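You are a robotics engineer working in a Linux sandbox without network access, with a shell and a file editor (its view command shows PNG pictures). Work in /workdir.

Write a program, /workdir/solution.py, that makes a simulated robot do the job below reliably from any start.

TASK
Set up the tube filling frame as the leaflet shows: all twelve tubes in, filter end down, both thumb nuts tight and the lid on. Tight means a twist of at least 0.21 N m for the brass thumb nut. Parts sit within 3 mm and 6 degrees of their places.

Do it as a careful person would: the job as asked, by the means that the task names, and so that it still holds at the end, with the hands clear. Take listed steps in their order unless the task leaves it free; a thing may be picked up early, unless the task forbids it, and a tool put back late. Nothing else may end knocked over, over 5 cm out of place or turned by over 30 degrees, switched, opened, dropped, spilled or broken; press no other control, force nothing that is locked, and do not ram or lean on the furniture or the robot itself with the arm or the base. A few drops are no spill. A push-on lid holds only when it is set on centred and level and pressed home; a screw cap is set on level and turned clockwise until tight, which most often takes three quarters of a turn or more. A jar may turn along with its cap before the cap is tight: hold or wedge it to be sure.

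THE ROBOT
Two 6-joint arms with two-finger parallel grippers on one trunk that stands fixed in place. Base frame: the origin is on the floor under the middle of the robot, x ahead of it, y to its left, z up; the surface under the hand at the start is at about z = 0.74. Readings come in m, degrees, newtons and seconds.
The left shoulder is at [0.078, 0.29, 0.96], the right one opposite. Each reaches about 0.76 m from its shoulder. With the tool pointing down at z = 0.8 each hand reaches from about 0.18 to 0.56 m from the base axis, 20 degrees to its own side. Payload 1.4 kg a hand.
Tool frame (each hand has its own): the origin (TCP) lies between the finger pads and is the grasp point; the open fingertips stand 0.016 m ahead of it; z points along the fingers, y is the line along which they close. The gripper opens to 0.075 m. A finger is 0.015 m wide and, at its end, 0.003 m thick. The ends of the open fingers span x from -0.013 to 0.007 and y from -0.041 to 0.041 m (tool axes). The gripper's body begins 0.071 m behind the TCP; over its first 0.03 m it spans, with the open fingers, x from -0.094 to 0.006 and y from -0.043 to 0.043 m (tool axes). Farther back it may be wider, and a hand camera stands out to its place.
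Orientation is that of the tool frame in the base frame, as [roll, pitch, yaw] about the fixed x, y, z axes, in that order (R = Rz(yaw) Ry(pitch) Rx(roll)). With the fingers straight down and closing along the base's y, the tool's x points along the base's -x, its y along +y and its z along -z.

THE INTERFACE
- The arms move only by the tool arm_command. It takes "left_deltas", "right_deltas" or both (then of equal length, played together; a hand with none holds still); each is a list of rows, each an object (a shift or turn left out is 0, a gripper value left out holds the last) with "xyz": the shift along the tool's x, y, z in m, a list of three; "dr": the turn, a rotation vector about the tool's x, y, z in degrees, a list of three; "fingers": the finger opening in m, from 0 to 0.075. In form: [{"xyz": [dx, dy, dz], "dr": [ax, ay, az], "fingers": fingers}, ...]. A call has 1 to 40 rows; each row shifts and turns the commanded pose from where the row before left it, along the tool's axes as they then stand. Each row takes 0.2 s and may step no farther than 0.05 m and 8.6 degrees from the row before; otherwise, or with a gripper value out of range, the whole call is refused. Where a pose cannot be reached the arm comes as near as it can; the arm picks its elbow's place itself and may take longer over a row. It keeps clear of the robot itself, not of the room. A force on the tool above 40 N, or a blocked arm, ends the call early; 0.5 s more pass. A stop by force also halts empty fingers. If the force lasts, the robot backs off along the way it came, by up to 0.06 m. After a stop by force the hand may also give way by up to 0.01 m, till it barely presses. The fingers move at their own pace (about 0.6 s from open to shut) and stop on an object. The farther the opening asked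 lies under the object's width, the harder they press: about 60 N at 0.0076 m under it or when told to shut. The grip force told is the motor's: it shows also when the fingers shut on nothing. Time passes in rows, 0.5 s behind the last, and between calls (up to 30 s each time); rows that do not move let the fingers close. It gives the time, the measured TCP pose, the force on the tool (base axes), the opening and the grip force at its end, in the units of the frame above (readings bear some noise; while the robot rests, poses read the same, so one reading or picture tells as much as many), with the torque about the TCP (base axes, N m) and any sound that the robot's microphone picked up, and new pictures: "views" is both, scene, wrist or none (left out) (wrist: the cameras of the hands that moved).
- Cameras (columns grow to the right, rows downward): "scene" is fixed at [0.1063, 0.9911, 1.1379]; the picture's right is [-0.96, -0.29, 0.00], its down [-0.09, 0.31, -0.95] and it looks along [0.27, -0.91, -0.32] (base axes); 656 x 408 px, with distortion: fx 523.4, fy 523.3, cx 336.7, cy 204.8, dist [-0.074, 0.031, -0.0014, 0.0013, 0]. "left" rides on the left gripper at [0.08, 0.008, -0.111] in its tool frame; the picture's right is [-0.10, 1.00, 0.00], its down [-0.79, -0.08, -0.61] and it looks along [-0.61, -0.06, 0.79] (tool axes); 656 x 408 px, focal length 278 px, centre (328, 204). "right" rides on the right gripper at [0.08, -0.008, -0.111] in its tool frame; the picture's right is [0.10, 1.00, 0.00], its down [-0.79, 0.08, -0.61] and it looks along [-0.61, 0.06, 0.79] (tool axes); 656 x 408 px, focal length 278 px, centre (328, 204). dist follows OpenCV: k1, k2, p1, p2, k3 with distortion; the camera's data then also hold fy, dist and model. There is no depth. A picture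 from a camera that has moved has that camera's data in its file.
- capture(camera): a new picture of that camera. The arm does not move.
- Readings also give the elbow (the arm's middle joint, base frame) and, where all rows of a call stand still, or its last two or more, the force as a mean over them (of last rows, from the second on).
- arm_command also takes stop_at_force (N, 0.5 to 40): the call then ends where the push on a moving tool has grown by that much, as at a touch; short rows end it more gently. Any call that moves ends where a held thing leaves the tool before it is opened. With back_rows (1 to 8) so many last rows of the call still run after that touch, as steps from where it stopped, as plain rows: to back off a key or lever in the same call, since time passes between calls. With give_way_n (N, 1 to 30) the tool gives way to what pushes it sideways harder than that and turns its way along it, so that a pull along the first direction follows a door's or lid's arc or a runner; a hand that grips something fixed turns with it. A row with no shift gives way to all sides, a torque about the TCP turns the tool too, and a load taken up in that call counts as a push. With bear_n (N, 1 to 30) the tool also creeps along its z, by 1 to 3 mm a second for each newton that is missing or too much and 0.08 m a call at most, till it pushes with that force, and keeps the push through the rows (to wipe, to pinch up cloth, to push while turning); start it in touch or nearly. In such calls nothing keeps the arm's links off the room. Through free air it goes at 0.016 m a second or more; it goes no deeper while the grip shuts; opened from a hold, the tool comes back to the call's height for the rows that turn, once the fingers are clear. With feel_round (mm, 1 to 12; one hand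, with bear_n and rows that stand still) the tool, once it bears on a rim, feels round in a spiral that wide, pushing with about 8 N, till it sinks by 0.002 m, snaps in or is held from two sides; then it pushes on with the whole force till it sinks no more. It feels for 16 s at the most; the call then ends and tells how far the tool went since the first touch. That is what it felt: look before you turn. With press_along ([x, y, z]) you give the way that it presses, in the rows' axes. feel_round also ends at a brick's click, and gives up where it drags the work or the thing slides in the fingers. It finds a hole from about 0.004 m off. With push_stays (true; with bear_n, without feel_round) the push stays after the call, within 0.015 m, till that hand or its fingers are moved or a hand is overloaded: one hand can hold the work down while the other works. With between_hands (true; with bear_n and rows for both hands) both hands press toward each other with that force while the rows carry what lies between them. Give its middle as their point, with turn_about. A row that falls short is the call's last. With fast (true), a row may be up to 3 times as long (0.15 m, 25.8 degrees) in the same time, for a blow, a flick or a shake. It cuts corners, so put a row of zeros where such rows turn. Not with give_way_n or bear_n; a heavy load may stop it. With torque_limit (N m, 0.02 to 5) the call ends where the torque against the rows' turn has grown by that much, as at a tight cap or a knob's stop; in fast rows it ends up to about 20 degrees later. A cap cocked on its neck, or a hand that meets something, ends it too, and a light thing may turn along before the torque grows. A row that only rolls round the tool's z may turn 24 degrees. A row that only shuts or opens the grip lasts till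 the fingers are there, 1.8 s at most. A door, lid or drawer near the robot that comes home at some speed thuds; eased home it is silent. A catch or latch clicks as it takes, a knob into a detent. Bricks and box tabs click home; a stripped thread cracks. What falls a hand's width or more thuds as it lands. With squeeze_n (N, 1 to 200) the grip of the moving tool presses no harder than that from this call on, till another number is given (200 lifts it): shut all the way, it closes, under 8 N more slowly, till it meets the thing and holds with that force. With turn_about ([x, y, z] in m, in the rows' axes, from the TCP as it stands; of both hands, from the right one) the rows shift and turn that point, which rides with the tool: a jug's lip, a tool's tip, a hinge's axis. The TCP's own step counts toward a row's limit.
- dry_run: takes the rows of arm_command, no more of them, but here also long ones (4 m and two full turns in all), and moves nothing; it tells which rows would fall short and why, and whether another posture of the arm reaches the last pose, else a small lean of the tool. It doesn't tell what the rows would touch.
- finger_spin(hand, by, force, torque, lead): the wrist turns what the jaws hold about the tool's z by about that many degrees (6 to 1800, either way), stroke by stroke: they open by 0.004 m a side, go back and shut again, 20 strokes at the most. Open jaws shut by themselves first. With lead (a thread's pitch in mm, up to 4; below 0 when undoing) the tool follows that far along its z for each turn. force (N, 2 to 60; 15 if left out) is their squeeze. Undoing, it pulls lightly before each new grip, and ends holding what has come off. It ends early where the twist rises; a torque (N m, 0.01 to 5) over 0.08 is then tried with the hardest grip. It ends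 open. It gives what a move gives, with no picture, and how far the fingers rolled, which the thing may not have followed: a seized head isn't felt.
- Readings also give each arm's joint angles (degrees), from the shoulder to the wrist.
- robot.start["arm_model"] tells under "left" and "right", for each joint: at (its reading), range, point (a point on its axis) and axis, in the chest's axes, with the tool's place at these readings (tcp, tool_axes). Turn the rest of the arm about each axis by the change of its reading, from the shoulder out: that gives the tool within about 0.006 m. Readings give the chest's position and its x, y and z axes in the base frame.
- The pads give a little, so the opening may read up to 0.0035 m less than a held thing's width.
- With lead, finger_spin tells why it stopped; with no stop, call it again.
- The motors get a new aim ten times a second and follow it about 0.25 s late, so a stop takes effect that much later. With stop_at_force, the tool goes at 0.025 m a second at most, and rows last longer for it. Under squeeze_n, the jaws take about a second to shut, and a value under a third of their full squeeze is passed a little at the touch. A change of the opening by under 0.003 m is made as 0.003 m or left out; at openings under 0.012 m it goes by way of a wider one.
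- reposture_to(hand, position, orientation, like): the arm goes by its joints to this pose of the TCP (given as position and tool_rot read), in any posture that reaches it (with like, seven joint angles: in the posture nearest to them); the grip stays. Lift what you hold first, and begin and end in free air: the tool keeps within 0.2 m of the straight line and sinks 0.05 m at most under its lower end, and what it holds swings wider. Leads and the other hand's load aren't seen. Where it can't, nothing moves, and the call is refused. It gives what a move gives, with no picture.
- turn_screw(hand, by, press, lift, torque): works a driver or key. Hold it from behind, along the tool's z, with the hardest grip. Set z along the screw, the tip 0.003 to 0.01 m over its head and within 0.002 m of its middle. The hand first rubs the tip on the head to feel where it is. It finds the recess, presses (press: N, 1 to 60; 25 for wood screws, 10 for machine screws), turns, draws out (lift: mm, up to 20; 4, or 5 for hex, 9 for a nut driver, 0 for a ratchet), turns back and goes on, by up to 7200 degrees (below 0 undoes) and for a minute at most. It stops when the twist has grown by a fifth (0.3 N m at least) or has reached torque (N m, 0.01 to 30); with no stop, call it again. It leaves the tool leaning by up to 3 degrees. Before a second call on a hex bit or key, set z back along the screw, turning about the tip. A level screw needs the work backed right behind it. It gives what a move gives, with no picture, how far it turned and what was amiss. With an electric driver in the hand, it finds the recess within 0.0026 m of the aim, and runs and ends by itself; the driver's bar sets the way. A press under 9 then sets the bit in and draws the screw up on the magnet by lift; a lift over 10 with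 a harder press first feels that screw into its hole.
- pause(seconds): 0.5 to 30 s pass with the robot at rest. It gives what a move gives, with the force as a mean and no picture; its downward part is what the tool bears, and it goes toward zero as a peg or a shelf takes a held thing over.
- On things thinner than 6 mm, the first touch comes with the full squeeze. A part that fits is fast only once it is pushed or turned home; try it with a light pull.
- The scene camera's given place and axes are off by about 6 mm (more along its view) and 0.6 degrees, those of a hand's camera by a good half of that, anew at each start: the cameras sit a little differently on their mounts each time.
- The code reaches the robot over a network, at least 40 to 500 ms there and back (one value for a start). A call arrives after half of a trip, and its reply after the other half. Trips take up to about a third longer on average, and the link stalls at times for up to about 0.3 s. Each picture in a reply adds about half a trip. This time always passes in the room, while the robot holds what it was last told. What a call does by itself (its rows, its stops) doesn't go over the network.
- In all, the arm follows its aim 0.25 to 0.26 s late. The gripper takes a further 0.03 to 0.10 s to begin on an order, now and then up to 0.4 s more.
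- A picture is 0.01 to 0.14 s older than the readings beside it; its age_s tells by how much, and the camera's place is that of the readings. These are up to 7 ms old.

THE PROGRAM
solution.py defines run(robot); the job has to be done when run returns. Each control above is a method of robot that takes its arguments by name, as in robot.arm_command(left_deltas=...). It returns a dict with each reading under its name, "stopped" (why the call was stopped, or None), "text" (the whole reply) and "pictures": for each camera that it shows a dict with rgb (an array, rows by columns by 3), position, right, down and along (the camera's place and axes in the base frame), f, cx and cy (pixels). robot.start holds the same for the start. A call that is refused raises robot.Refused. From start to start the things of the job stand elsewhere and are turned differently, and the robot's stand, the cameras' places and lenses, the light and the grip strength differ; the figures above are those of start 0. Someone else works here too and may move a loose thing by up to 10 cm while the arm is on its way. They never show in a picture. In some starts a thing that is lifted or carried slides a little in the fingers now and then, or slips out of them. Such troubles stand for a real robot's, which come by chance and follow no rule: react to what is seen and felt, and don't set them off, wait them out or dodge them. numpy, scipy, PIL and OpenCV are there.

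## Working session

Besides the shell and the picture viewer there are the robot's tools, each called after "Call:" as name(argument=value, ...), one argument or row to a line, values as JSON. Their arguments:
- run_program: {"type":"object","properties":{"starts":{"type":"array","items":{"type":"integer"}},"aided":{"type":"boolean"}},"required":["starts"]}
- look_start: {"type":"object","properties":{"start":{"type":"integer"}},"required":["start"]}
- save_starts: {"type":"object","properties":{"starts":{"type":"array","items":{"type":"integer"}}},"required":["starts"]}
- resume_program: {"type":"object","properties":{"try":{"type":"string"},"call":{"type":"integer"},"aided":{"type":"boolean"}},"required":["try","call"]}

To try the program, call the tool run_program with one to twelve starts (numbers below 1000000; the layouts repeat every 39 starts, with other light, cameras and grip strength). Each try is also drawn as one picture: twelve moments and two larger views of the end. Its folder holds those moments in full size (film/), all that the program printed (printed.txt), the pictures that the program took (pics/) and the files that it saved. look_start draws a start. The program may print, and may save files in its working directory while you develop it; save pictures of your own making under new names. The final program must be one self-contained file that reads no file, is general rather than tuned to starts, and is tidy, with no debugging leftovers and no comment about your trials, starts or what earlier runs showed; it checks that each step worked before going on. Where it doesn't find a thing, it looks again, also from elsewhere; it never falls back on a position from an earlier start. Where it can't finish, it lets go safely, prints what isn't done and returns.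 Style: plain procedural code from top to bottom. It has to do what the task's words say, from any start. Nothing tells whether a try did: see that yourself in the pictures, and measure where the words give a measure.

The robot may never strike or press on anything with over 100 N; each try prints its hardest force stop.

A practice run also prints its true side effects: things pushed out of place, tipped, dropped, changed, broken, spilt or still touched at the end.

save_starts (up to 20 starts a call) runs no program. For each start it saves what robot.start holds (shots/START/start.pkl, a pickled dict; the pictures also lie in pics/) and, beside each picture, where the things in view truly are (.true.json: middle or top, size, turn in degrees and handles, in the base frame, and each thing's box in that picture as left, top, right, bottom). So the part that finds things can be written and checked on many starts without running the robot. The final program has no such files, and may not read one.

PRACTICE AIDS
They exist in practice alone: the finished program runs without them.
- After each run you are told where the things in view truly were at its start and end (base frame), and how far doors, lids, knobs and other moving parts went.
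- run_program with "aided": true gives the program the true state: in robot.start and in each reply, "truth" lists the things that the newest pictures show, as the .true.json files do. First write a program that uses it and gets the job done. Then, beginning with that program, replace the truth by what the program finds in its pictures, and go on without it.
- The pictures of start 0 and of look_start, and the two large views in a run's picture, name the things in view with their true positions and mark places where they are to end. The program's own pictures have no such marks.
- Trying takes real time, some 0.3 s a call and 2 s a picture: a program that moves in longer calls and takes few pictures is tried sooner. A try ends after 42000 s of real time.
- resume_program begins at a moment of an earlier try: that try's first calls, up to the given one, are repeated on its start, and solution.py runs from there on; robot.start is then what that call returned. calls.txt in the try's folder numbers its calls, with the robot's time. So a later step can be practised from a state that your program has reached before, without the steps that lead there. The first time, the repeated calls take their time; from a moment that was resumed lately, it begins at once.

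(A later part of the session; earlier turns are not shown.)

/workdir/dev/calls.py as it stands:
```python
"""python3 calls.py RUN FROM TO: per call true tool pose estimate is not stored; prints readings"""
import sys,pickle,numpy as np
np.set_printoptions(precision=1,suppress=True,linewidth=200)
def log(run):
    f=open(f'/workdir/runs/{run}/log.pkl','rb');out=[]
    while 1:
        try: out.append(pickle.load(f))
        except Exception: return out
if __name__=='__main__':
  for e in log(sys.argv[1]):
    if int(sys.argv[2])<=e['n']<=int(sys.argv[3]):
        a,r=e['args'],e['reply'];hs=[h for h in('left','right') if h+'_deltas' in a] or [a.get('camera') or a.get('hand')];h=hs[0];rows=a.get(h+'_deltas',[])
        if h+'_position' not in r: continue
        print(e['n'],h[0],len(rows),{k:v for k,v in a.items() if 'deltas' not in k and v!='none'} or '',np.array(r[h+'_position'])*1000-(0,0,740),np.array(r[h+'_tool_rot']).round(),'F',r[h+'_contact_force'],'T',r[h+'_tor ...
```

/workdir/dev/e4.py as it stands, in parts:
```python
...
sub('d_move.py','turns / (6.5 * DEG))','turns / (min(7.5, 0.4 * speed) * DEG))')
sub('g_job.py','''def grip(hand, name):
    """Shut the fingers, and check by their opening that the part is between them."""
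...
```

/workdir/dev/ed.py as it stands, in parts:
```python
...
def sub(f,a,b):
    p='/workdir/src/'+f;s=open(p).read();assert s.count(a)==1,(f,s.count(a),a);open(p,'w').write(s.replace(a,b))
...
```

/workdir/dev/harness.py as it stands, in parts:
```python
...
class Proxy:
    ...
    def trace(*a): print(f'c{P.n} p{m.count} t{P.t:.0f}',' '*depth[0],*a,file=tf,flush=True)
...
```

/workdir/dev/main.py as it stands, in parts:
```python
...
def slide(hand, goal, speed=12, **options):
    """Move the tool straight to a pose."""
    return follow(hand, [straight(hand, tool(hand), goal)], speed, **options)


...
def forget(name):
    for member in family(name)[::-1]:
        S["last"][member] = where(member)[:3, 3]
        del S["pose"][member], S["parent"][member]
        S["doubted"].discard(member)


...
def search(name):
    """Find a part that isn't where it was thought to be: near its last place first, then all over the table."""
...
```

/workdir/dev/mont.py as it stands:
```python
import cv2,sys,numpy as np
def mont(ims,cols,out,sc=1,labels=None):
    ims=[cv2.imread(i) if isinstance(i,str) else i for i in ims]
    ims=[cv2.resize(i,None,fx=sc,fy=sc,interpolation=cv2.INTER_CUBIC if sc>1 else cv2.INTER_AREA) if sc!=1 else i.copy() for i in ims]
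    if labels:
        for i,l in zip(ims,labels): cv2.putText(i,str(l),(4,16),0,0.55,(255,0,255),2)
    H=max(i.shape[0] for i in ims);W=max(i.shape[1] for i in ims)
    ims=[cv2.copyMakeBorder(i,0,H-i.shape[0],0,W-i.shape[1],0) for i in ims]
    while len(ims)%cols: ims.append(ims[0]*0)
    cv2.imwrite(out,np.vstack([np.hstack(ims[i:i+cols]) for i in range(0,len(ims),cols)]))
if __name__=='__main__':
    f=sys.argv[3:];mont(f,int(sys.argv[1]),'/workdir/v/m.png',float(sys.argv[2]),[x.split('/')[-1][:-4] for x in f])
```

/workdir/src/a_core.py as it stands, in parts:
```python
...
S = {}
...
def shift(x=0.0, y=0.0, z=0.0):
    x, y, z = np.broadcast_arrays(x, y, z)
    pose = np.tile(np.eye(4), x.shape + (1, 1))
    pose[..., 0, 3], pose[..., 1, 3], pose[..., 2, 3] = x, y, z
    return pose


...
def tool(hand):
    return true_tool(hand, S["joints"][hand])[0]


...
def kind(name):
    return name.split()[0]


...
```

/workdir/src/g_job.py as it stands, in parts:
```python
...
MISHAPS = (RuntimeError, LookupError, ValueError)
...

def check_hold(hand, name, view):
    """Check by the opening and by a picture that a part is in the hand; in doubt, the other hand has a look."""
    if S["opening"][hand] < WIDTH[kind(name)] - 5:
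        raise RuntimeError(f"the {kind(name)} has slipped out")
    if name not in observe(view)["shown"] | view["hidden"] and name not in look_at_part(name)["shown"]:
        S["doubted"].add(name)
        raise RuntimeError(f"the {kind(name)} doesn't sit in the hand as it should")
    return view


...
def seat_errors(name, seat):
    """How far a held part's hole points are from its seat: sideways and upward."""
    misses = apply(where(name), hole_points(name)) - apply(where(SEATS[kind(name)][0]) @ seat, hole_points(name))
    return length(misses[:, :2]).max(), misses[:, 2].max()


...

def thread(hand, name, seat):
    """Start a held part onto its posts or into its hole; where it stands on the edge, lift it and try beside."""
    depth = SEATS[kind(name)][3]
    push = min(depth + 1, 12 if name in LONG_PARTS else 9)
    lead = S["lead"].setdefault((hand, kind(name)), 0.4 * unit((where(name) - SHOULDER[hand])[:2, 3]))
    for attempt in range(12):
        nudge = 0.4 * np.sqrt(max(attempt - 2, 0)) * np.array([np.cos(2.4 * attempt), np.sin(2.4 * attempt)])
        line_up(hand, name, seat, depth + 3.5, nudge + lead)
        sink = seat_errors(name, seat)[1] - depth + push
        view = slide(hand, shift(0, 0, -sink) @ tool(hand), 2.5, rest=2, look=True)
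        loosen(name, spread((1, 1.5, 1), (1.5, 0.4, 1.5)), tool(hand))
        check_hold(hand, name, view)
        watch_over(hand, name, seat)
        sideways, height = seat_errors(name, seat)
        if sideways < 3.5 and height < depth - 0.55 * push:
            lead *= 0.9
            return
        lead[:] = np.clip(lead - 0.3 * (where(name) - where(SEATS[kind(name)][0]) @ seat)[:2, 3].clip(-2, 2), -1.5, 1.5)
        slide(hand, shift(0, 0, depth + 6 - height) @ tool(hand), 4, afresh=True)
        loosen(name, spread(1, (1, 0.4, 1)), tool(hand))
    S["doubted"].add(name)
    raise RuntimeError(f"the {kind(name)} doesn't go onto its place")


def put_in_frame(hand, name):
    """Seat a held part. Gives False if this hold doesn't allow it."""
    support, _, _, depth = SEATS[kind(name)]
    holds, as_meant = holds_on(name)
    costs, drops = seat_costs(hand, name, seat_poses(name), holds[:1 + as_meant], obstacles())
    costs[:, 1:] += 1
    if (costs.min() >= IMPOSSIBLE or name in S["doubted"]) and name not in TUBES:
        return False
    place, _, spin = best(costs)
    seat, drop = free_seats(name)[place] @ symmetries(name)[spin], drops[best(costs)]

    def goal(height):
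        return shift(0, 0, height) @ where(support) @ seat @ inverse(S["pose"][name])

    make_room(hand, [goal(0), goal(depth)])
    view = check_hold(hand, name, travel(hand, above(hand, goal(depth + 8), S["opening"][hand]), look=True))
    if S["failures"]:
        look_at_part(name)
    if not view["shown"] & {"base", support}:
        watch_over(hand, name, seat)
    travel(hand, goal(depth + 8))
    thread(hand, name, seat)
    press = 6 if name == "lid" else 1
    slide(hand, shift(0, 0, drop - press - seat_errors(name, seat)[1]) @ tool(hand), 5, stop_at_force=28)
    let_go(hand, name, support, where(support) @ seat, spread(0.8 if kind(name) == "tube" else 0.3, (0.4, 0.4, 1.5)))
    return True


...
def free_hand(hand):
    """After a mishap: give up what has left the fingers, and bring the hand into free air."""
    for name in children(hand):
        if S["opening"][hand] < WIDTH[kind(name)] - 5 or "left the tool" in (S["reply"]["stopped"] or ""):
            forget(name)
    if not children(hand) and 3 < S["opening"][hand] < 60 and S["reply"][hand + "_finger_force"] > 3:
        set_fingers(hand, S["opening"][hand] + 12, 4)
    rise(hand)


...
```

```bash
cd /workdir/dev; export PYTHONPATH=.:$PYTHONPATH; R=$(ls -d ../runs/062_start1198); ls $R $R/ck 2>/dev/null | head -40; cat harness.py; grep -n "" $R/trace.txt | sed -n 1,200p | grep -n -i -E "pad|thread|seat" | tail -30 | cut -c1-240
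```

```text
../runs/062_start1198:
__pycache__
calls.txt
ck
end.pkl
film
film.png
log.pkl
main_used.py
pics
printed.txt
snap
solution.py
table.npz
trace.txt

../runs/062_start1198/ck:
17.pkl
63.pkl
"""dev wrapper: logs calls, snapshots the state at each picture, traces functions"""
import resource,pickle,shutil,time,sys,importlib.util,traceback,numpy as np,cv2,os,glob
np.set_printoptions(precision=1,suppress=True,linewidth=200)
TRUE={'filling frame base':'base','red rubber pad':'pad','white tube block':'block','black sleeve':'sleeve','cork-tipped tube':'tube','funnel tray':'tray','yellow lid':'lid','brass thumb nut':'nut','wooden tube rack':'rack'}
class Proxy:
    def __init__(s,robot,m): s.r=robot;s.m=m;s.n=0;s.start=robot.start;s.Refused=robot.Refused;s.f=open('log.pkl','wb');s.t=0
    def __getattr__(s,k):
        def call(**a):
            r=getattr(s.r,k)(**a);s.n+=1;s.t=r.get('time_s',s.t)
            pickle.dump(dict(n=s.n,call=k,args=a,reply={x:y for x,y in r.items() if x not in('pictures','arm_model')},aim=dict(s.m.S['aim']),slack=dict(s.m.S['slack'])),s.f);s.f.flush()
            odd=[l for l in r.get('text','').split('\n') if l and not l.startswith(('left_','right_','chest','time_s','taken','truth','stops so far')) and 'joints allow' not in l and 'picture' not in l and 'camera' not in l]
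            if odd: s.m.trace('  !',' | '.join(odd).replace('(the readings are from after the stop); the commanded pose is now the measured one','')[:200])
            return r
        return call
def state(m): 
    S=m.S;return {k:(S[k].astype(np.float32) if k=='cov' else S[k]) for k in S if k not in('robot','fits','ground','inland','chances','reply','views')}
def brief(a):
    if isinstance(a,np.ndarray):
        if a.shape==(4,4): return f'<{a[0,3]:.0f},{a[1,3]:.0f},{a[2,3]:.0f}>'
        return np.array2string(a,precision=1) if a.size<5 else f'#{len(a)}'
    if isinstance(a,dict): return '{}' if 'shown' not in a else ''
    if isinstance(a,(list,tuple)): return '('+','.join(brief(x) for x in a[:4])+')'
    if callable(a): return getattr(a,'__name__','f')
    if isinstance(a,(float,np.floating)): return f'{a:.1f}'
    return str(a)
TRACED='persist draw_in pick put_in_frame put_on_table tow haul thread let_go locate confirm search tighten stroke watch_over recover grip forget detect tow_or_clear'.split()
def load(robot,src='/workdir/dev/main.py'):
    shutil.copy(src,'main_used.py');sp=importlib.util.spec_from_file_location('main','main_used.py');m=importlib.util.module_from_spec(sp);sp.loader.exec_module(m)
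    P=Proxy(robot,m);tf=open('trace.txt','w');os.makedirs('snap',exist_ok=True);os.makedirs('ck',exist_ok=True);m.count=0;depth=[0]
    def trace(*a): print(f'c{P.n} p{m.count} t{P.t:.0f}',' '*depth[0],*a,file=tf,flush=True)
    m.trace=trace;mv=m.make_view
    def make_view(hand,pic):
        m.count+=1;cv2.imwrite(f'snap/{m.count:03d}.png',pic['rgb'][...,::-1])
        pickle.dump(dict(S=state(m),hand=hand,call=P.n,pic={k:v for k,v in pic.items() if k!='rgb'},truth=m.S['reply'].get('truth')),open(f'snap/{m.count:03d}.pkl','wb'))
        return mv(hand,pic)
    m.make_view=make_view;mt=m.map_table
    def map_table(v):
        mt(v);np.savez_compressed('table.npz',**{k:m.S[k].astype(np.float16) for k in('ground','inland')})
    m.map_table=map_table
    def wrap(name):
        f=getattr(m,name)
        def g(*a,**k):
            if name=='detect' and not m.S.get('surveyed'): return f(*a,**k)
            trace(name,*[brief(x) for x in a]);depth[0]+=1
            if name=='persist': m.S['surveyed']=1;pickle.dump(dict(S=state(m),done=list(m.done)),open(f'ck/{P.n}.pkl','wb'))
            try: r=f(*a,**k)
            except RuntimeError as e:
                if not getattr(e,'told',0): trace('RAISE',str(e)[:70]);e.told=1
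                raise
            finally: depth[0]-=1
            if name in('grip','haul','stroke'): h=a[0];R=m.S['reply'];trace(' =',r and (round(r[0],1),' '.join(f'{x:.2f}' for x in r[1])),f"open {m.S['opening'][h]:.1f} {'grip' if name=='grip' else 'G'} {R[h+'_finger_force']} F",R[h+'_contact_force'],'T',R[h+'_torque'])
            if name=='detect': trace(' =',round(r,2))
            return r
        g.__name__=name;setattr(m,name,g)
    for n in TRACED:
        if hasattr(m,n): wrap(n)
    ob=m.observe
    def observe(v):
        r=ob(v);sh=lambda s:' '.join(sorted(n.replace(' ','').replace('tube','t').replace('sleeve','s') for n in s))
        bad=set(m.S['pose'])-v['shown']-v['hidden'];held=''
        for h in m.SIDE:
            for n in m.children(h):
                held+=f" held {n} {'ok' if n in v['shown'] else 'hid' if n in v['hidden'] else 'BAD'} {brief(m.where(n)[:3,3])}"
        trace(' see',v['hand'][0],len(v['shown']),'bad:',sh(bad),held);return r
    m.observe=observe
    se=m.seat_errors
    def seat_errors(name,seat):
        r=se(name,seat);h=m.carrier(name);k=m.kind(name);d=m.where(name)[:3,3]-(m.where(m.SEATS[k][0])@seat)[:3,3]-(0,0,m.SEATS[k][3])
        rad=m.unit((m.where(name)-m.SHOULDER[h])[:3,3]*(1,1,0));B=np.array([rad,np.cross((0,0,1),rad),(0,0,1)])
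        trace(' err',k,B@d,f'side {r[0]:.1f} top {r[1]-m.SEATS[k][3]:.1f}','F',(B@m.S['reply'][h+'_contact_force']));return r
    m.seat_errors=seat_errors
    m.done=[]
    if os.environ.get('SKIPLOST','0')=='1':
        srch=m.search
        def search(name):
            if m.kind(name)!='tube': return srch(name)
            trace('LOST',name);m.set_pose(name,'block',m.where('block')@m.shift(0,-300,-900),m.spread(.1,.1))
        m.search=search
    return m,P
def save(m,name='end.pkl'): pickle.dump(state(m),open(name,'wb'))
def restore(m,P,run,call):
    d=pickle.load(open(f'/workdir/runs/{run}/ck/{call}.pkl','rb'));m.S.clear();m.S.update(d['S']);m.S.setdefault('lead',{});m.S.setdefault('failures',[]);m.S.setdefault('posture',(None,np.zeros(6)));m.S.update(robot=P,fits={},cov=m.S['cov'].astype(float))
    shutil.copy(f'/workdir/runs/{run}/table.npz','table.npz');m.S.update({k:v.astype(np.float32) for k,v in np.load('table.npz').items()})
    m.note_readings(P.start);m.done[:]=d['done'];P.n=call
def do_audit(m,name):
    m.wrap=lambda a:(a+np.pi)%(2*np.pi)-np.pi;m.joints_for=lambda h,p:m.readings_at(h,m.true_joints(h,p))
    _,hand,tools=m.stroke_plan(name);g=tools[len(tools)//2];U=lambda:m.upright(name)
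    m.make_room(hand,U()@tools);m.approach(hand,name,m.inverse(m.where(name))@U()@g,39);m.come_down(hand,U()@g);m.settle(hand,U()@g,within=1.2)
    m.grip(hand,name,True);t0=m.tool(hand);c=U();out=[]
    for a in (1,2,3,4,5,6,7,8,10,12):
        m.drive(hand,np.array([m.S['joints'][hand] if a==1 else q,q:=m.joints_for(hand,c@m.turn(2,-a*m.DEG)@m.inverse(c)@t0)]),rest=2) if a==1 else m.command(hand,np.tile(m.S['aim'][hand]-q+(q:=m.joints_for(hand,c@m.turn(2,-a*m.DEG)@m.inverse(c)@t0)),(3,1)))
        out.append(f"{np.degrees(m.wrap(m.heading(t0)-m.heading(m.tool(hand)))):.1f}:{m.S['reply'][hand+'_torque'][2]:.2f}")
    m.trace('AUDIT',f'tilt {np.degrees(np.arccos(-g[2,2])):.0f}',' '.join(out))
    m.set_fingers(hand,39,3);m.travel(hand,m.above(hand,m.tool(hand),39))
def job(robot,upto=None,resume=None,before=None,tubes=12,tight=True,audit=False):
    m,P=load(robot)
    if resume: restore(m,P,*resume)
    else: m.begin(P)
    if upto: m.STEPS=m.STEPS[:m.STEPS.index(upto)+1]
    m.STEPS=[x for x in m.STEPS if x not in m.TUBES[tubes:] and (tight or not x.startswith('tight'))]
    m.print=lambda *a:m.trace('PRINT',' '.join(map(str,a))[:50])
    try:
        if before: before(m,P)
        if audit and 'lid' in m.STEPS:
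            m.STEPS.remove('lid');m.assemble(m.done);m.STEPS.append('lid')
            try: do_audit(m,'nut 1')
            except RuntimeError as e: m.trace('AUDITFAIL',e);m.recover()
        m.assemble(m.done)
        for h in m.SIDE: m.withdraw(h)
    except RuntimeError as e: print('FAILED',e)
    except Exception: print(traceback.format_exc()[-900:])
    save(m);print('done to',m.done[-1:],P.n,'calls',round(P.t),'s',round(time.process_time()),'cpu',sum('Trying' in l for l in open('trace.txt')),'retries',resource.getrusage(0).ru_maxrss>>10,'MB')
    return m,P
85:85:c118 p42 t348        see l 9 bad: nut1 nut2  held pad ok [349.7 -50.3 140.2]
88:88:c119 p43 t355        see l 16 bad:   held pad ok [349.8 -50.9 140.5]
91:91:c120 p44 t362        see l 7 bad:   held pad ok [350.2 -50.9 140.8]
94:94:c121 p45 t366        see l 7 bad:   held pad ok [350.1 -50.6 141. ]
97:97:c122 p46 t372        see l 3 bad:   held pad hid [350.2 -50.6 141.1]
100:100:c123 p47 t376        see l 1 bad:   held pad hid [350.2 -50.6 141.1]
106:106:c124 p48 t381         see l 11 bad: base  held pad ok [350.3 -50.8 141.3]
109:109:c125 p49 t384         see l 18 bad: base  held pad ok [350.2 -50.9 141.4]
111:111:c126 p50 t390        see l 1 bad:   held pad hid [350.2 -50.8 141.6]
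117:117:c127 p51 t396         see l 9 bad: base  held pad ok [350.1 -50.6 141.7]
120:120:c128 p52 t399         see l 10 bad: base  held pad ok [350.1 -50.4 141.8]
122:122:c129 p53 t403        see l 6 bad:   held pad hid [350.  -50.3 142. ]
126:126:c130 p54 t407         see l 8 bad: base  held pad ok [350.1 -49.7 142.1]
129:129:c131 p55 t410         see l 10 bad: base  held pad ok [350.1 -49.5 142.1]
131:131:c132 p56 t414        see l 7 bad: nut1  held pad ok [350.2 -49.4 142.2]
138:138:c135 p57 t424     see l 6 bad:   held pad ok [350.1 -49.2 142.2]
139:139:c136 p58 t427     see l 6 bad:   held pad ok [350.2 -49.3 142.3]
142:142:c137 p59 t431     see l 11 bad:   held pad ok [350.1 -49.5 142.5]
145:145:c138 p60 t435     see l 14 bad:   held pad ok [349.8 -49.6 142.8]
148:148:c139 p61 t439     see l 10 bad: nut1  held pad ok [349.9 -49.7 142.5]
151:151:c140 p62 t443     see l 17 bad:   held pad ok [350.  -49.5 142.5]
154:154:c141 p63 t448     see l 5 bad:   held pad hid [350.  -49.6 142.5]
157:157:c142 p64 t448     see l 5 bad:   held pad hid [350.  -49.6 142.5]
160:160:c143 p65 t448     see l 5 bad:   held pad hid [350.  -49.6 142.5]
163:163:c144 p66 t448     see l 5 bad:   held pad hid [350.  -49.6 142.5]
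166:166:c145 p67 t448     see l 5 bad:   held pad hid [350.  -49.6 142.5]
169:169:c146 p68 t460     see l 6 bad:   held pad hid [349.9 -49.6 142.7]
175:175:c147 p69 t468      see l 9 bad: base  held pad ok [350.2 -50.3 142.8]
178:178:c148 p70 t471      see l 7 bad: base  held pad ok [350.4 -50.2 143.1]
200:200:c159 p71 t488     see l 14 bad:   held pad ok [350.1 -50.2 143.4]
```

```bash
cd /workdir/dev; export PYTHONPATH=.:$PYTHONPATH; sed -n 50,75p ../runs/062_start1198/trace.txt | cut -c1-200; python3 t19.py 062_start1198 1 31 32 33 34; cat t19.py; cat dbg.py | head -40
```

```text
c106 p33 t303       see l 3 bad: tray  held pad ok [380.2 -18.6 135.9]
c106 p33 t303      err pad [ -1.1  -0.6 -14.6] side 1.4 top -8.3 F [-0.9  0.2  1.4]
c106 p33 t303     err pad [ -1.1  -0.6 -14.6] side 1.4 top -8.3 F [-0.9  0.2  1.4]
c107 p33 t307      ! stopped in row 8 (right hand): the force on the tool changed by as much as was asked; the commanded pose now lies on the row's line, as far along as the tool got
c107 p33 t307    RAISE stopped in row 8 (right hand): the force on the tool changed by as muc
c107 p33 t307   PRINT Trying again: stopped in row 8 (right hand): the f
c107 p33 t307   recover
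c109 p33 t310   put_in_frame right pad
c110 p34 t315    detect ({}) base [380.6 -17.4] 130
c110 p34 t315     = 0
c110 p34 t315     see r 10 bad: base block t3 t4 t5 t7  held pad ok [349.7 -47.8 141.8]
c111 p35 t318    detect ({}) base [380.6 -17.5] 130
c111 p35 t318     = 0
c111 p35 t318     see l 8 bad: base s2  held pad ok [348.6 -49.2 140.8]
c111 p35 t318    watch_over right pad <0,0,16>
c112 p36 t322     detect ({}) base [380.6 -17.6] 130
c112 p36 t322      = 0
c112 p36 t322      see l 18 bad: base s2  held pad ok [348.6 -50.2 140.2]
c112 p36 t322     locate base
c112 p36 t322      confirm base
c113 p37 t326       detect ({}) base [380.6 -17.6] 130
c113 p37 t326        = 0
c113 p37 t326        see l 11 bad: base  held pad ok [348.9 -50.1 140.2]
c114 p38 t329       detect ({}) base [380.5 -17.6] 130
c114 p38 t329        = 0
c114 p38 t329        see l 9 bad: base  held pad ok [349.1 -50.  140.3]
import sys
from dbg import *
run=sys.argv[1];ims=[];sc=float(sys.argv[2])
for a in sys.argv[3:]:
    n,*box=map(int,a.split(','));v=snap(run,n);m.picture=lambda h:{};m.observe(v);im=overlay(v,sc,label=str(n))
    if box: im=im[int(box[1]*sc):int(box[3]*sc),int(box[0]*sc):int(box[2]*sc)]
    ims.append(im)
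mont(ims,2 if len(ims)>1 else 1,'/workdir/v/m.png')
import cv2,numpy as np,pickle,time
import main as m
from mont import mont
np.set_printoptions(precision=2,suppress=True,linewidth=170)
def overlay(view,sc=1,names=None,label=''):
    im=view['rgb'].astype(np.uint8)[...,::-1].copy()
    e=cv2.Canny(view['mask'].astype(np.uint8)*255,1,2)>0;im[e]=(255,255,0)
    if sc!=1: im=cv2.resize(im,None,fx=sc,fy=sc,interpolation=cv2.INTER_CUBIC)
    C=m.true_camera(view)[0];B=m.occluders(C)
    for n in names or m.S['pose']:
        L=m.outline(view,n,m.inverse(C)@m.where(n),B)
        if not len(L['pixels']): continue
        o,f=m.find_edges(view,L,2)
        for u,g in zip(L['pixels'],f&(abs(o)<1)): cv2.circle(im,tuple(np.int32(((u+.5)*sc-.5)*8)),6,(0,255,0) if g else (255,0,255),-1,cv2.LINE_AA,3)
    if label: cv2.putText(im,label,(4,im.shape[0]-8),0,.5,(0,255,255),1)
    return im
def planar(n):
    M=m.where(n);return np.r_[M[:3,3],np.degrees(m.heading(M))]
def loadstate(run,name='end.pkl'):
    d=pickle.load(open(f'/workdir/runs/{run}/{name}','rb'));st=d.get('S',d)
    m.S.clear();m.S.update(st);m.S['cov']=m.S['cov'].astype(float);m.S['fits']={};m.S['inland']=None;m.S.setdefault('failures',[])
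    try: m.S.update({k:v.astype(np.float32) for k,v in np.load(f'/workdir/runs/{run}/table.npz').items()})
    except Exception: pass
    return d
def snap(run,n):
    d=loadstate(run,f'snap/{n:03d}.pkl');return m.make_view(d['hand'],dict(d['pic'],rgb=cv2.imread(f'/workdir/runs/{run}/snap/{n:03d}.png')[...,::-1]))
COL=dict(base=(200,90,40),pad=(40,40,220),block=(255,255,255),rack=(90,160,210),tube=(0,0,0),sleeve=(20,20,20),tray=(170,170,170),nut=(0,150,200),lid=(0,230,255))
def topview(label='',marks=()):
    g=m.S['ground'];im=np.dstack([np.clip(150-g*.4,0,255)]*3).astype(np.uint8);im[m.S['inland']>0]=(120,170,140)
    P=lambda p:((np.array(p)[...,:2]-m.GRID_CORNER)[...,::-1]/m.CELL).round().astype(np.int32)
    for n in sorted(m.S['pose'],key=lambda n:m.where(n)[2,3]):
        for pts in m.PART_POINTS[m.kind(n)]:
            h=cv2.convexHull(P(m.apply(m.where(n),pts)));cv2.fillConvexPoly(im,h,COL[m.kind(n)]);cv2.polylines(im,[h],True,(60,60,60),1)
    for h in m.SIDE:
        for r in (490,534,690): cv2.circle(im,P(m.SHOULDER[h][:3,3]),int(r/2),(255,255,0) if r<600 else (255,0,255),1)
    for n,pose,c in marks:
        cv2.polylines(im,[cv2.convexHull(P(m.apply(pose,m.PART_POINTS[m.kind(n)][0])))],True,c,1)
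    im=np.ascontiguousarray(im[::-1,::-1][20:420,50:750]);cv2.putText(im,str(label),(4,16),0,.55,(0,255,255),1);return im
```

View /workdir/v/m.png

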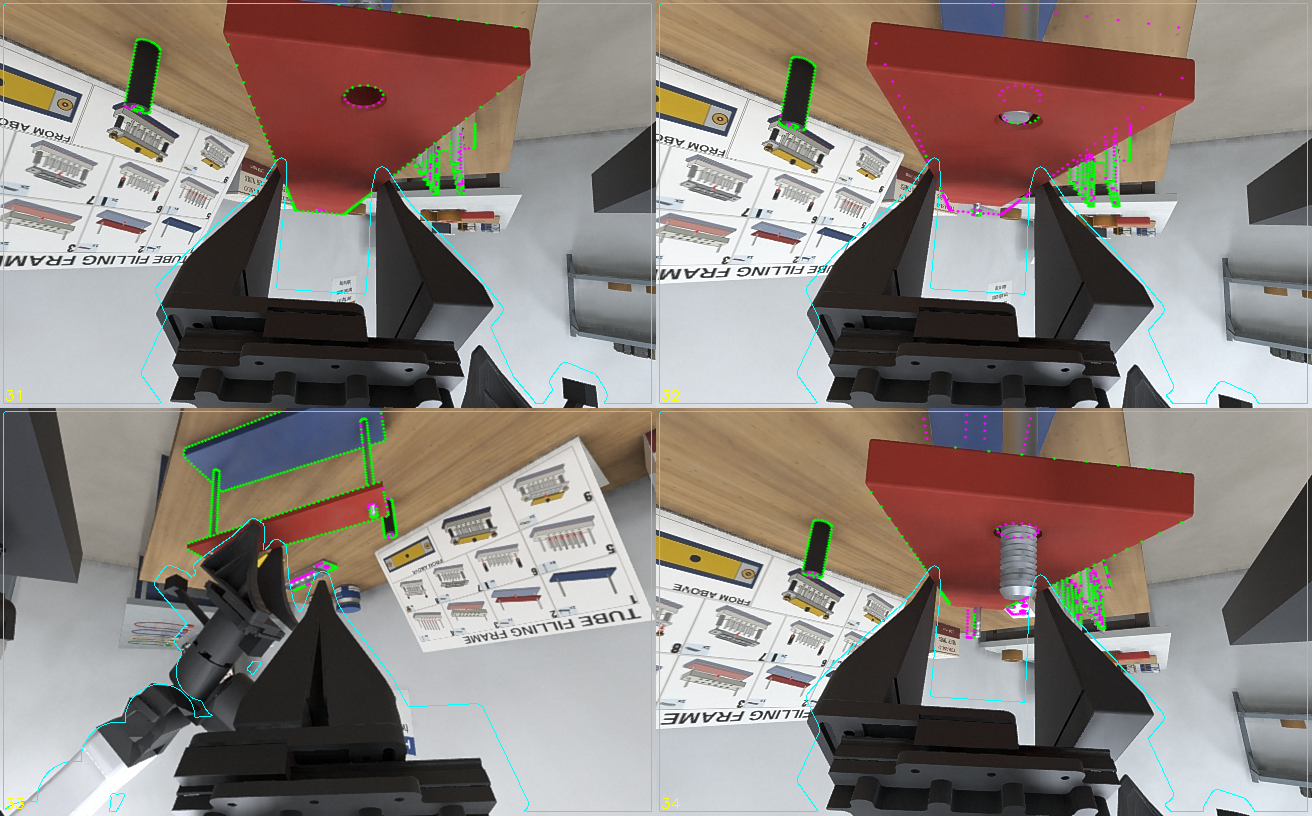

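```bash
cd /workdir/dev; export PYTHONPATH=.:$PYTHONPATH; cat > t130.py <<'E'
import glob,re,numpy as np,collections
rows=collections.defaultdict(list)
for f in sorted(glob.glob('../runs/0[4-9]*/trace.txt')):
    L=open(f).read().split('\n')
    for i,l in enumerate(L[:-2]):
        g=re.search(r'err (\w+) \[\s*(\S+)\s+(\S+)\s+(\S+?)\s*\] side (\S+) top (\S+)',l)
        if g and 'err' in L[i-1] and ('let_go' in L[i+1] or 'stopped' in L[i+1]):
            k=g[1];z,top=float(g[4]),float(g[6])
            rows[k].append((top-z,float(g[5]),'stopped' in L[i+1],f.split('/')[2],l.split()[0]))
for k,r in rows.items():
    a=np.array([x[0] for x in r]);print(k,len(r),'tilt mm',np.percentile(a,[50,90,99,100]).round(1),'stops',[(x[3],x[4],round(x[0],1)) for x in r if x[2]])
    if k in('pad','block','tray','lid'): print('   ',[(x[3],x[4],round(x[0],1)) for x in sorted(r)[-5:]])
E
python3 t130.py; grep -h -B3 "force on the tool" ../runs/0[4-9]*/trace.txt | grep -E "^c" | grep -v -E "RAISE|PRINT" | awk '{print $4,$5,$6}' | sort | uniq -c | sort -rn | head; grep -n -E '"pad"|POSTS =|POST_TOP =' ../src/a_core.py
```

```text
pad 132 tilt mm [0.4 2.5 4.2 6.3] stops [('050_start1044', 'c108', 1.9), ('062_start1198', 'c106', 6.3)]
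    [('056_start1098', 'c117', 3.2), ('062_start1203', 'c115', 3.5), ('050_start1049', 'c97', 3.9), ('058_start1149', 'c111', 4.4), ('062_start1198', 'c106', 6.3)]
block 128 tilt mm [0.2 0.8 1.2 1.4] stops []
    [('049_start344', 'c147', 1.0), ('051_start1026', 'c217', 1.0), ('055_start1065', 'c198', 1.1), ('049_start365', 'c143', 1.2), ('047_start318', 'c160', 1.4)]
tube 1529 tilt mm [0. 0. 0. 0.] stops []
sleeve 251 tilt mm [0. 0. 0. 0.] stops [('052_start1026', 'c619', 0.0), ('052_start1026', 'c655', 0.0)]
tray 123 tilt mm [0.4 0.9 1.8 4.3] stops [('047_start325', 'c471', 0.5)]
    [('062_start1200', 'c553', 1.2), ('057_start1127', 'c582', 1.4), ('045_start268', 'c454', 1.6), ('041_start215', 'c627', 1.9), ('047_start317', 'c522', 4.3)]
nut 237 tilt mm [0. 0. 0. 0.] stops []
lid 116 tilt mm [0.3 0.7 1.1 1.4] stops []
    [('050_start1036', 'c810', 0.9), ('041_start225', 'c745', 0.9), ('056_start1095', 'c883', 1.0), ('058_start1136', 'c797', 1.1), ('050_start1034', 'c900', 1.4)]
     12 ! stopped in
      5 = None open
      4 err pad [
      2 tow pad 112
      2 see r 7
      2 haul right [-135.8
      2 grip right base
      2 grip left base
      2 err tray [
      2 err sleeve [-0.7
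200:POSTS = (-112, 112)
201:POST_TOP = 151
208:    "pad": [("box", RED, 0, 0, 128, 28, 0.5, 8)],
221:    "pad": [(x, 0, 4.6, 7.5) for x in POSTS],
232:MASS = {"base": 0, "pad": 0.13, "block": 0.45, "tube": 0, "sleeve": 0.03, "tray": 0.35, "nut": 0.06, "lid": 0.06}
235:PARTS = ["base", "pad", "lid", "block", "tray", "rack"] + NUTS + SLEEVES + TUBES
237:LONG_PARTS = ("pad", "block", "tray")
```

```bash
cd /workdir/dev; export PYTHONPATH=.:$PYTHONPATH; grep -A22 "^c108 .*err pad" ../runs/050_start1044/trace.txt | cut -c1-150 | head -40; python3 calls.py 050_start1044 106 122 | cut -c1-170; grep -A14 "^c471 .*err tray" ../runs/047_start325/trace.txt | cut -c1-150 | head -20;  python3 calls.py 047_start325 470 476 | cut -c1-170; grep -B8 -A0 "c106 p33 t303      err" ../runs/062_start1198/trace.txt | cut -c1-150; sed -n 200,232p ../src/a_core.py
```

```text
c108 p41 t297      err pad [ 0.5 -0.6 -8.7] side 1.3 top -6.8 F [-3.3 -0.   0.4]
c108 p41 t297     err pad [ 0.5 -0.6 -8.7] side 1.3 top -6.8 F [-3.3 -0.   0.4]
c109 p41 t301      ! stopped in row 9 (left hand): the force on the tool changed by as much as was asked; the commanded pose now lies on the row's lin
c109 p41 t301    RAISE stopped in row 9 (left hand): the force on the tool changed by as much
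c109 p41 t301   PRINT Trying again: stopped in row 9 (left hand): the fo
c109 p41 t301   recover
c111 p41 t304   put_in_frame left pad
c112 p42 t306     see l 16 bad:   held pad ok [435.7  54.2 177.4]
c112 p42 t306    watch_over left pad <0,0,16>
c113 p43 t308      see r 8 bad: s1 t10 t12 t4 t6  held pad ok [435.9  54.3 177.3]
c114 p43 t311    thread left pad <0,0,16>
c116 p44 t312      see l 16 bad:   held pad ok [435.9  54.4 156.1]
c116 p44 t312     watch_over left pad <0,0,16>
c117 p45 t312       see r 8 bad: t4 t8  held pad ok [435.9  54.5 156.3]
c119 p46 t314      see l 16 bad:   held pad ok [435.7  52.8 154.8]
c122 p47 t317      see l 16 bad:   held pad ok [434.4  53.1 154.4]
c122 p47 t317      err pad [ 0.  -0.5  2.6] side 0.7 top 3.3 F [ 3.8 -1.4 -1.4]
c123 p48 t321      see l 16 bad:   held pad ok [434.5  53.7 142. ]
c123 p48 t321     watch_over left pad <0,0,16>
c124 p49 t321       see r 7 bad: t4  held pad ok [434.6  53.8 142. ]
c124 p49 t321      err pad [-0.2  0.2 -9.8] side 0.5 top -9.8 F [-0.1  0.8  0.4]
c124 p49 t321     err pad [-0.2  0.2 -9.8] side 0.5 top -9.8 F [-0.1  0.8  0.4]
c125 p49 t326    let_go left pad base <435,53,17> #6
c127 p50 t331      see l 16 bad:  
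107 l 10 {'views': 'wrist'} [403.9  40.3 161.1] [ 177.   46. -147.] F [-2.8, 1.8, 0.4] T [0.04, 0.01, 0.02] o54.9 52.9 
109 l 20 {'stop_at_force': 28} [403.7  40.7 149.4] [ 178.   49. -147.] F [-2.6, 3.5, -1.6] T [0.07, -0.04, -0.07] o54.9 53.2 stopped in row 9 (left hand): the force 
110 l 7  [404.3  41.4 206.1] [ 178.   48. -147.] F [-0.9, -0.1, -3.9] T [-0.12, 0.08, 0.01] o54.9 53.0 
111 r 2  [ 540.1 -198.8  240.6] [ 178.   36. -115.] F [-2.8, 0.1, -0.1] T [0.0, 0.01, -0.03] o0.0 40.7 
112 l 4 {'views': 'wrist'} [405.6  42.3 196.9] [ 178.   46. -147.] F [-2.2, 3.6, -0.5] T [0.02, -0.02, 0.07] o54.9 52.5 
113 r 6 {'views': 'wrist'} [ 525.8 -183.7  225.9] [ 177.   45. -106.] F [7.3, 0.5, 1.8] T [-0.05, 0.04, -0.03] o0.0 40.7 
114 l 9  [403.6  40.5 178. ] [ 178.   49. -147.] F [-0.2, 2.8, 0.4] T [-0.01, 0.13, -0.05] o54.9 53.1 
115 l 1  [403.9  39.8 174.5] [ 178.   49. -148.] F [-2.7, 5.8, -1.1] T [-0.05, 0.09, -0.03] o54.9 53.1 
118 l 1  [403.6  38.1 173.2] [ 178.   49. -147.] F [-2.5, 3.9, -3.1] T [-0.02, 0.12, -0.03] o54.9 53.2 
120 l 1  [403.7  37.4 174.1] [ 178.   49. -147.] F [-1.0, 2.0, -3.2] T [-0.08, 0.11, -0.04] o54.9 52.7 
121 l 1  [402.8  38.4 173.8] [ 178.   49. -147.] F [2.4, -3.3, -1.4] T [-0.05, 0.1, -0.06] o54.9 53.3 
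c471 p196 t1025      err tray [ -0.2  -0.3 -12.3] side 0.6 top -11.8 F [-0.4 -0.1 -2.1]
c471 p196 t1025     err tray [ -0.2  -0.3 -12.3] side 0.6 top -11.8 F [-0.4 -0.1 -2.1]
c472 p196 t1028      ! stopped in row 6 (left hand): the force on the tool changed by as much as was asked; the commanded pose now lies on the row's l
c472 p196 t1028    RAISE stopped in row 6 (left hand): the force on the tool changed by as much
c472 p196 t1028   PRINT Trying again: stopped in row 6 (left hand): the fo
c472 p196 t1028   recover
c474 p196 t1032   put_in_frame left tray
c475 p197 t1034     see l 3 bad:   held tray ok [417.8 235.7 178.5]
c475 p197 t1034    watch_over left tray <0,0,125>
c476 p198 t1036      see r 18 bad: rack  held tray ok [418.7 234.9 178.4]
c477 p198 t1039    thread left tray <0,0,125>
c483 p199 t1045      see l 3 bad:   held tray ok [418.8 234.4 156.5]
c483 p199 t1045     watch_over left tray <0,0,125>
c484 p200 t1048       see r 20 bad:   held tray ok [419.8 234.2 157.2]
c486 p201 t1049      see l 3 bad:   held tray ok [416.7 235.2 155.5]
c488 p202 t1050      see l 3 bad:   held tray ok [417.6 234.5 154.5]
470 r 8 {'views': 'wrist'} [339.5  22.5 237.7] [-174.   43.  -62.] F [-0.7, -0.9, -1.1] T [-0.05, -0.02, -0.03] o0.0 9.5 
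472 l 7 {'stop_at_force': 28} [387.5 236.5 161.2] [177.  49. 179.] F [-8.7, 1.1, 4.7] T [0.02, -0.31, 0.08] o55.9 52.0 stopped in row 6 (left hand): the force 
473 l 7  [394.7 233.9 221.1] [178.  51. 180.] F [1.8, -0.6, -5.9] T [-0.03, 0.11, -0.01] o55.9 51.3 
474 r 2  [339.4  21.9 238. ] [-174.   43.  -62.] F [-0.5, -0.6, -0.6] T [-0.03, 0.01, 0.0] o0.0 9.2 
475 l 4 {'views': 'wrist'} [390.1 237.1 206. ] [178.  49. 180.] F [1.2, 0.2, -1.6] T [0.06, 0.21, 0.02] o55.9 51.8 
476 r 9 {'views': 'wrist'} [466.   34.1 272.4] [-175.   50.  -92.] F [-5.7, -2.9, -1.9] T [0.0, 0.03, 0.08] o0.0 10.2 
c101 p29 t295      see r 9 bad: t4 t9  held pad ok [380.9 -15.7 155.1]
c101 p29 t295     watch_over right pad <0,0,16>
c102 p30 t295       see l 3 bad: s2 tray  held pad ok [380.8 -14.9 154.4]
c104 p31 t299      see r 10 bad: t9  held pad ok [381.4 -16.7 155.5]
c104 p31 t299      err pad [ 1.  -0.   5.1] side 1.1 top 5.4 F [ 1.6  1.8 -4.3]
c105 p32 t303      see r 12 bad:   held pad ok [380.1 -19.1 136.3]
c105 p32 t303     watch_over right pad <0,0,16>
c106 p33 t303       see l 3 bad: tray  held pad ok [380.2 -18.6 135.9]
c106 p33 t303      err pad [ -1.1  -0.6 -14.6] side 1.4 top -8.3 F [-0.9  0.2  1.4]
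POSTS = (-112, 112)
POST_TOP = 151
BLOCK_HOLES = [(28 * i - 70, y) for i in range(6) for y in (-14, 14)]
RACK_HOLES = [(32 * i - 80, y) for i in range(6) for y in (-18, 18)]
# form, colour, x, y, half length or radius, half width, bottom and top; a plate shows only the outline of its top,
# and a wall only the outer side of that
SOLIDS = {
    "base": [("box", BLUE, 0, 0, 134.7, 39.4, 0.8, 14.5)] + [("rod", ANY, x, 0, 4, 4, 15, 149.6) for x in POSTS],
    "pad": [("box", RED, 0, 0, 128, 28, 0.5, 8)],
    "block": [("box", PALE, 0, 0, 128, 28, 0.6, 30)],
    "rack": [("box", ANY, 0, 0, 100, 37, 0, 29.5)],
    "tube": [("rod", PAPER, 0, 0, 3.92, 3.92, 30, 100), ("rod", CORK, 0, 0, 3.92, 3.92, 0, 30)],
    "sleeve": [("rod", BLACK, 0, 0, 11, 11, 0.3, 71)],
    "tray": [("plate", PALE, 0, 0, 127.8, 27.6, 0, 8.5)]
    + [("wall", PALE, 0, y, 88, 1.4, 9, 22.4) for y in (-26.4, 26.4)]
    + [("wall", ANY, x, 0, 1.2, 25, 9, 22.4) for x in (-86.2, 86.2)],
    "nut": [("rod", BRASS, 0, 0, 14.25, 14.25, 16, 27), ("rod", BRASS, 0, 0, 9, 9, 0, 16)],
    "lid": [("plate", YELLOW, 0, 0, 88, 28, 0, 10), ("rod", BLACK, 0, 0, 9.9, 9.9, 10, 29.3)],
}
# x, y, radius and height of the holes' mouths
HOLES = {
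    "pad": [(x, 0, 4.6, 7.5) for x in POSTS],
    "block": [(x, 0, 4.4, 29) for x in POSTS] + [(x, y, 4.3, 28.9) for x, y in BLOCK_HOLES],
    "sleeve": [(0, 0, 4.6, 71)],
    "tray": [(x, 0, 4.2, 8.6) for x in POSTS] + [(x, y, 8.8, 8.6) for x, y in BLOCK_HOLES],
    "nut": [(0, 0, 4.5, z) for z in (0, 27)],
}
# how a sleeve lies on its side, and a nut on its rim, on head and neck, or on its head
RESTS = {
    "sleeve": [shift(35.5, 0, 11) @ turn(1, -90 * DEG)],
    "nut": [shift(x, 0, z) @ turn(1, tilt * DEG) for x, z, tilt in ((-15, 14.25, 90), (-15, 8.6, 71.8), (0, 27, 180))],
}
MASS = {"base": 0, "pad": 0.13, "block": 0.45, "tube": 0, "sleeve": 0.03, "tray": 0.35, "nut": 0.06, "lid": 0.06}
```

```bash
cd /workdir/dev; export PYTHONPATH=.:$PYTHONPATH; cat > e1.py <<'E'
from ed import *
sub('g_job.py','''    thread(hand, name, seat)
    press = 6 if name == "lid" else 1
    slide(hand, shift(0, 0, drop - press - seat_errors(name, seat)[1]) @ tool(hand), 5, stop_at_force=28)
''','''    entry, press = tool(hand), 6 if name == "lid" else 1
    try:
        thread(hand, name, seat)
        slide(hand, shift(0, 0, drop - press - seat_errors(name, seat)[1]) @ tool(hand), 5, stop_at_force=28)
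    except MISHAPS:
        if not slipped(hand, name):
            slide(hand, shift(0, 0, (entry - tool(hand))[2, 3]) @ tool(hand), 4, afresh=True)
        raise
''')
sub('g_job.py','''    """Seat a held part. Gives False if this hold doesn't allow it."""''','''    """Seat a held part. Gives False if this hold doesn't allow it. One that binds is drawn straight off again."""''')
sub('g_job.py','''def check_hold(hand, name, view):
    """Check by the opening and by a picture that a part is in the hand; in doubt, the other hand has a look."""
    if S["opening"][hand] < WIDTH[kind(name)] - 5:
''','''def slipped(hand, name):
    return S["opening"][hand] < WIDTH[kind(name)] - 5 or "left the tool" in (S["reply"]["stopped"] or "")


def check_hold(hand, name, view):
    """Check by the opening and by a picture that a part is in the hand; in doubt, the other hand has a look."""
    if slipped(hand, name):
''')
sub('g_job.py','''        if S["opening"][hand] < WIDTH[kind(name)] - 5 or "left the tool" in (S["reply"]["stopped"] or ""):
            forget(name)''','''        if slipped(hand, name):
            forget(name)''')
E
python3 e1.py; python3 -c "import build"; grep -n "def note_readings" -A14 ../src/a_core.py; grep -B6 -A6 "force on the tool\|blocked" ../runs/062_start1230/trace.txt | cut -c1-200|head -40;  grep -B6 -A6 "force on the tool\|blocked" ../runs/062_start1234/trace.txt | cut -c1-200|head -40; cat x_lay.py | head -30; cat wrapper.py
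```

```text
318:def note_readings(reply):
319-    S["reply"] = reply
320-    for hand in SIDE:
321-        pose = shift(*(1000 * np.array(reply[hand + "_position"]) - (0, 0, TABLE_HEIGHT)))
322-        pose[:3, :3] = Rotation.from_euler("xyz", reply[hand + "_tool_rot"], degrees=True).as_matrix()
323-        joints = ideal_joints(hand, pose)
324-        if hand in S["joints"]:
325-            travel = length(joints - S["joints"][hand])
326-            age_filter(hand, travel + min(10 * travel, 1.5 * DEG))
327-        S["joints"][hand], S["opening"][hand] = joints, 1000 * reply[hand + "_opening"]
328-
329-
330-def begin(robot):
331-    S.clear()
332-    S.update(robot=robot, arms=np.tile(ARM_MEAN, 2), parent={}, pose={}, joints={}, opening={}, mount={}, fits={},
c29 p20 t115   tow_or_clear base ((-112,[-0.7 -0.7],#17)) ()
c29 p20 t115    tow base -112 [-0.7 -0.7] #17
c30 p21 t122      see r 16 bad:  
c32 p21 t128     grip right base
c33 p21 t130      = None open 7.6 grip 60.4 F [1.6, 0.8, 2.8] T [-0.04, 0.19, -0.05]
c33 p21 t130     haul right [-135.8 -135.8] True
c36 p21 t135        ! stopped in row 3 (right hand): the force on the tool passed its limit at 40 N 
c36 p21 t135      RAISE stopped in row 3 (right hand): the force on the tool passed its limit 
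c37 p21 t137   PRINT Trying again: stopped in row 3 (right hand): the f
c37 p21 t137   recover
c39 p21 t141   tow_or_clear base ((-112,[-0.9 -0.5],#15)) ()
c39 p21 t141    tow base -112 [-0.9 -0.5] #15
c40 p22 t145      see r 16 bad:  
c46 p22 t154     grip right base
c113 p34 t299      see l 10 bad:  
c113 p34 t299  persist advance pad
c113 p34 t299   tow_or_clear pad ((112,[-0. -1.],#19),(112,[-1.  -0.3],#17)) ()
c113 p34 t299    tow pad 112 [-0. -1.] #19
c115 p35 t308      see l 2 bad:  
c124 p35 t319     haul left [  -0. -219.] False
c135 p35 t338        ! stopped in row 3 (left hand): the force on the tool passed its limit at 40 N 
c135 p35 t338      RAISE stopped in row 3 (left hand): the force on the tool passed its limit a
c135 p35 t338   PRINT Trying again: stopped in row 3 (left hand): the fo
c135 p35 t338   recover
c137 p35 t341   tow_or_clear pad ((112,[-1.  -0.3],#17)) ()
c137 p35 t341    tow pad 112 [-1.  -0.3] #17
c139 p36 t350      see l 2 bad:  
c146 p36 t360     haul left [-188.4  -50.5] False
import numpy as np
def cycles(m,plan,seed):
    g=np.random.default_rng(seed);DEG=m.DEG
    def stand(n):
        h=m.carrier(n)
        if h:
            m.put_on_table(h,n,m.grasp_costs(n));log.append('lay' if m.toppled(m.where(n)) else 'up');return False
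        if not m.toppled(m.where(n)): return True
        c,h,gr=m.relay_plan(n,m.grasp_costs(n))
        if h is None: log.append('bring');m.bring_in(n);return False
        T=m.where(n)@gr[0];log.append(f'{h[0]}:t{np.degrees(np.arccos(-gr[0][2,2])):.0f}/l{np.degrees(np.arcsin(abs(T[2,1]))):.0f}/c{c:.0f}')
        if m.pick(h,n,gr):
            d=m.to_step(m.inverse(m.S['hold'][n])@m.inverse(m.S['pose'][n]));log.append(f'({d[1]/DEG:.0f}deg,{d[5]:.1f})')
        return False
    def lay(n,lo,hi):
        h=m.carrier(n);k=m.kind(n)
        if not h:
            if m.toppled(m.where(n)): return True
            rows=[5,6,7] if k=='sleeve' else [3,4,5]
            P=m.pick_costs(n,m.obstacles());h=min(P,key=lambda h:P[h][rows].min());c=P[h][rows]-np.arange(3)[:,None];i,s=m.best(c)
            if P[h][rows[i],s]>=20: raise ZeroDivisionError('no pick')
            m.pick(h,n,m.grasp_poses(n,rows[i],s));return False
        Q=m.inverse(m.S['pose'][n]);maps=m.obstacles([n]);room=m.distance_from((m.part_heights(m.standing([n]))>0)|(m.S['ground']>0))
        for _ in range(4000):
            r,az,psi=g.uniform(lo,hi),g.uniform(-50,50),g.choice([-1,1])*g.uniform(50,130) if k=='sleeve' else g.uniform(-180,180) if hi==480 else g.choice([-1,1])*g.uniform(50,130)
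            spot=m.SHOULDER[h]@m.shift(0,0,-220)@m.turn(2,az*DEG)@m.flat(r,0,psi*DEG)@m.RESTS[k][0];ix=m.cells(m.apply(spot,m.part_points(n)))
            if room[ix].min()<35 or m.S['inland'][ix].min()<50: continue
            if hi==480:
                G=m.GRASPS['toppled nut'][0];G=G[[i for i,x in enumerate(G) if -140<np.degrees(np.arctan2(x[0,2],-x[2,2]))<-100]]
                if min(m.table_costs(hh,n,spot@m.inverse(m.RESTS[k][0])@m.RESTS[k][1],G,maps).min() for hh in m.SIDE)>3: continue
import sys;sys.path.insert(0,'/workdir/dev')
import harness
def run(robot): harness.job(robot)
```

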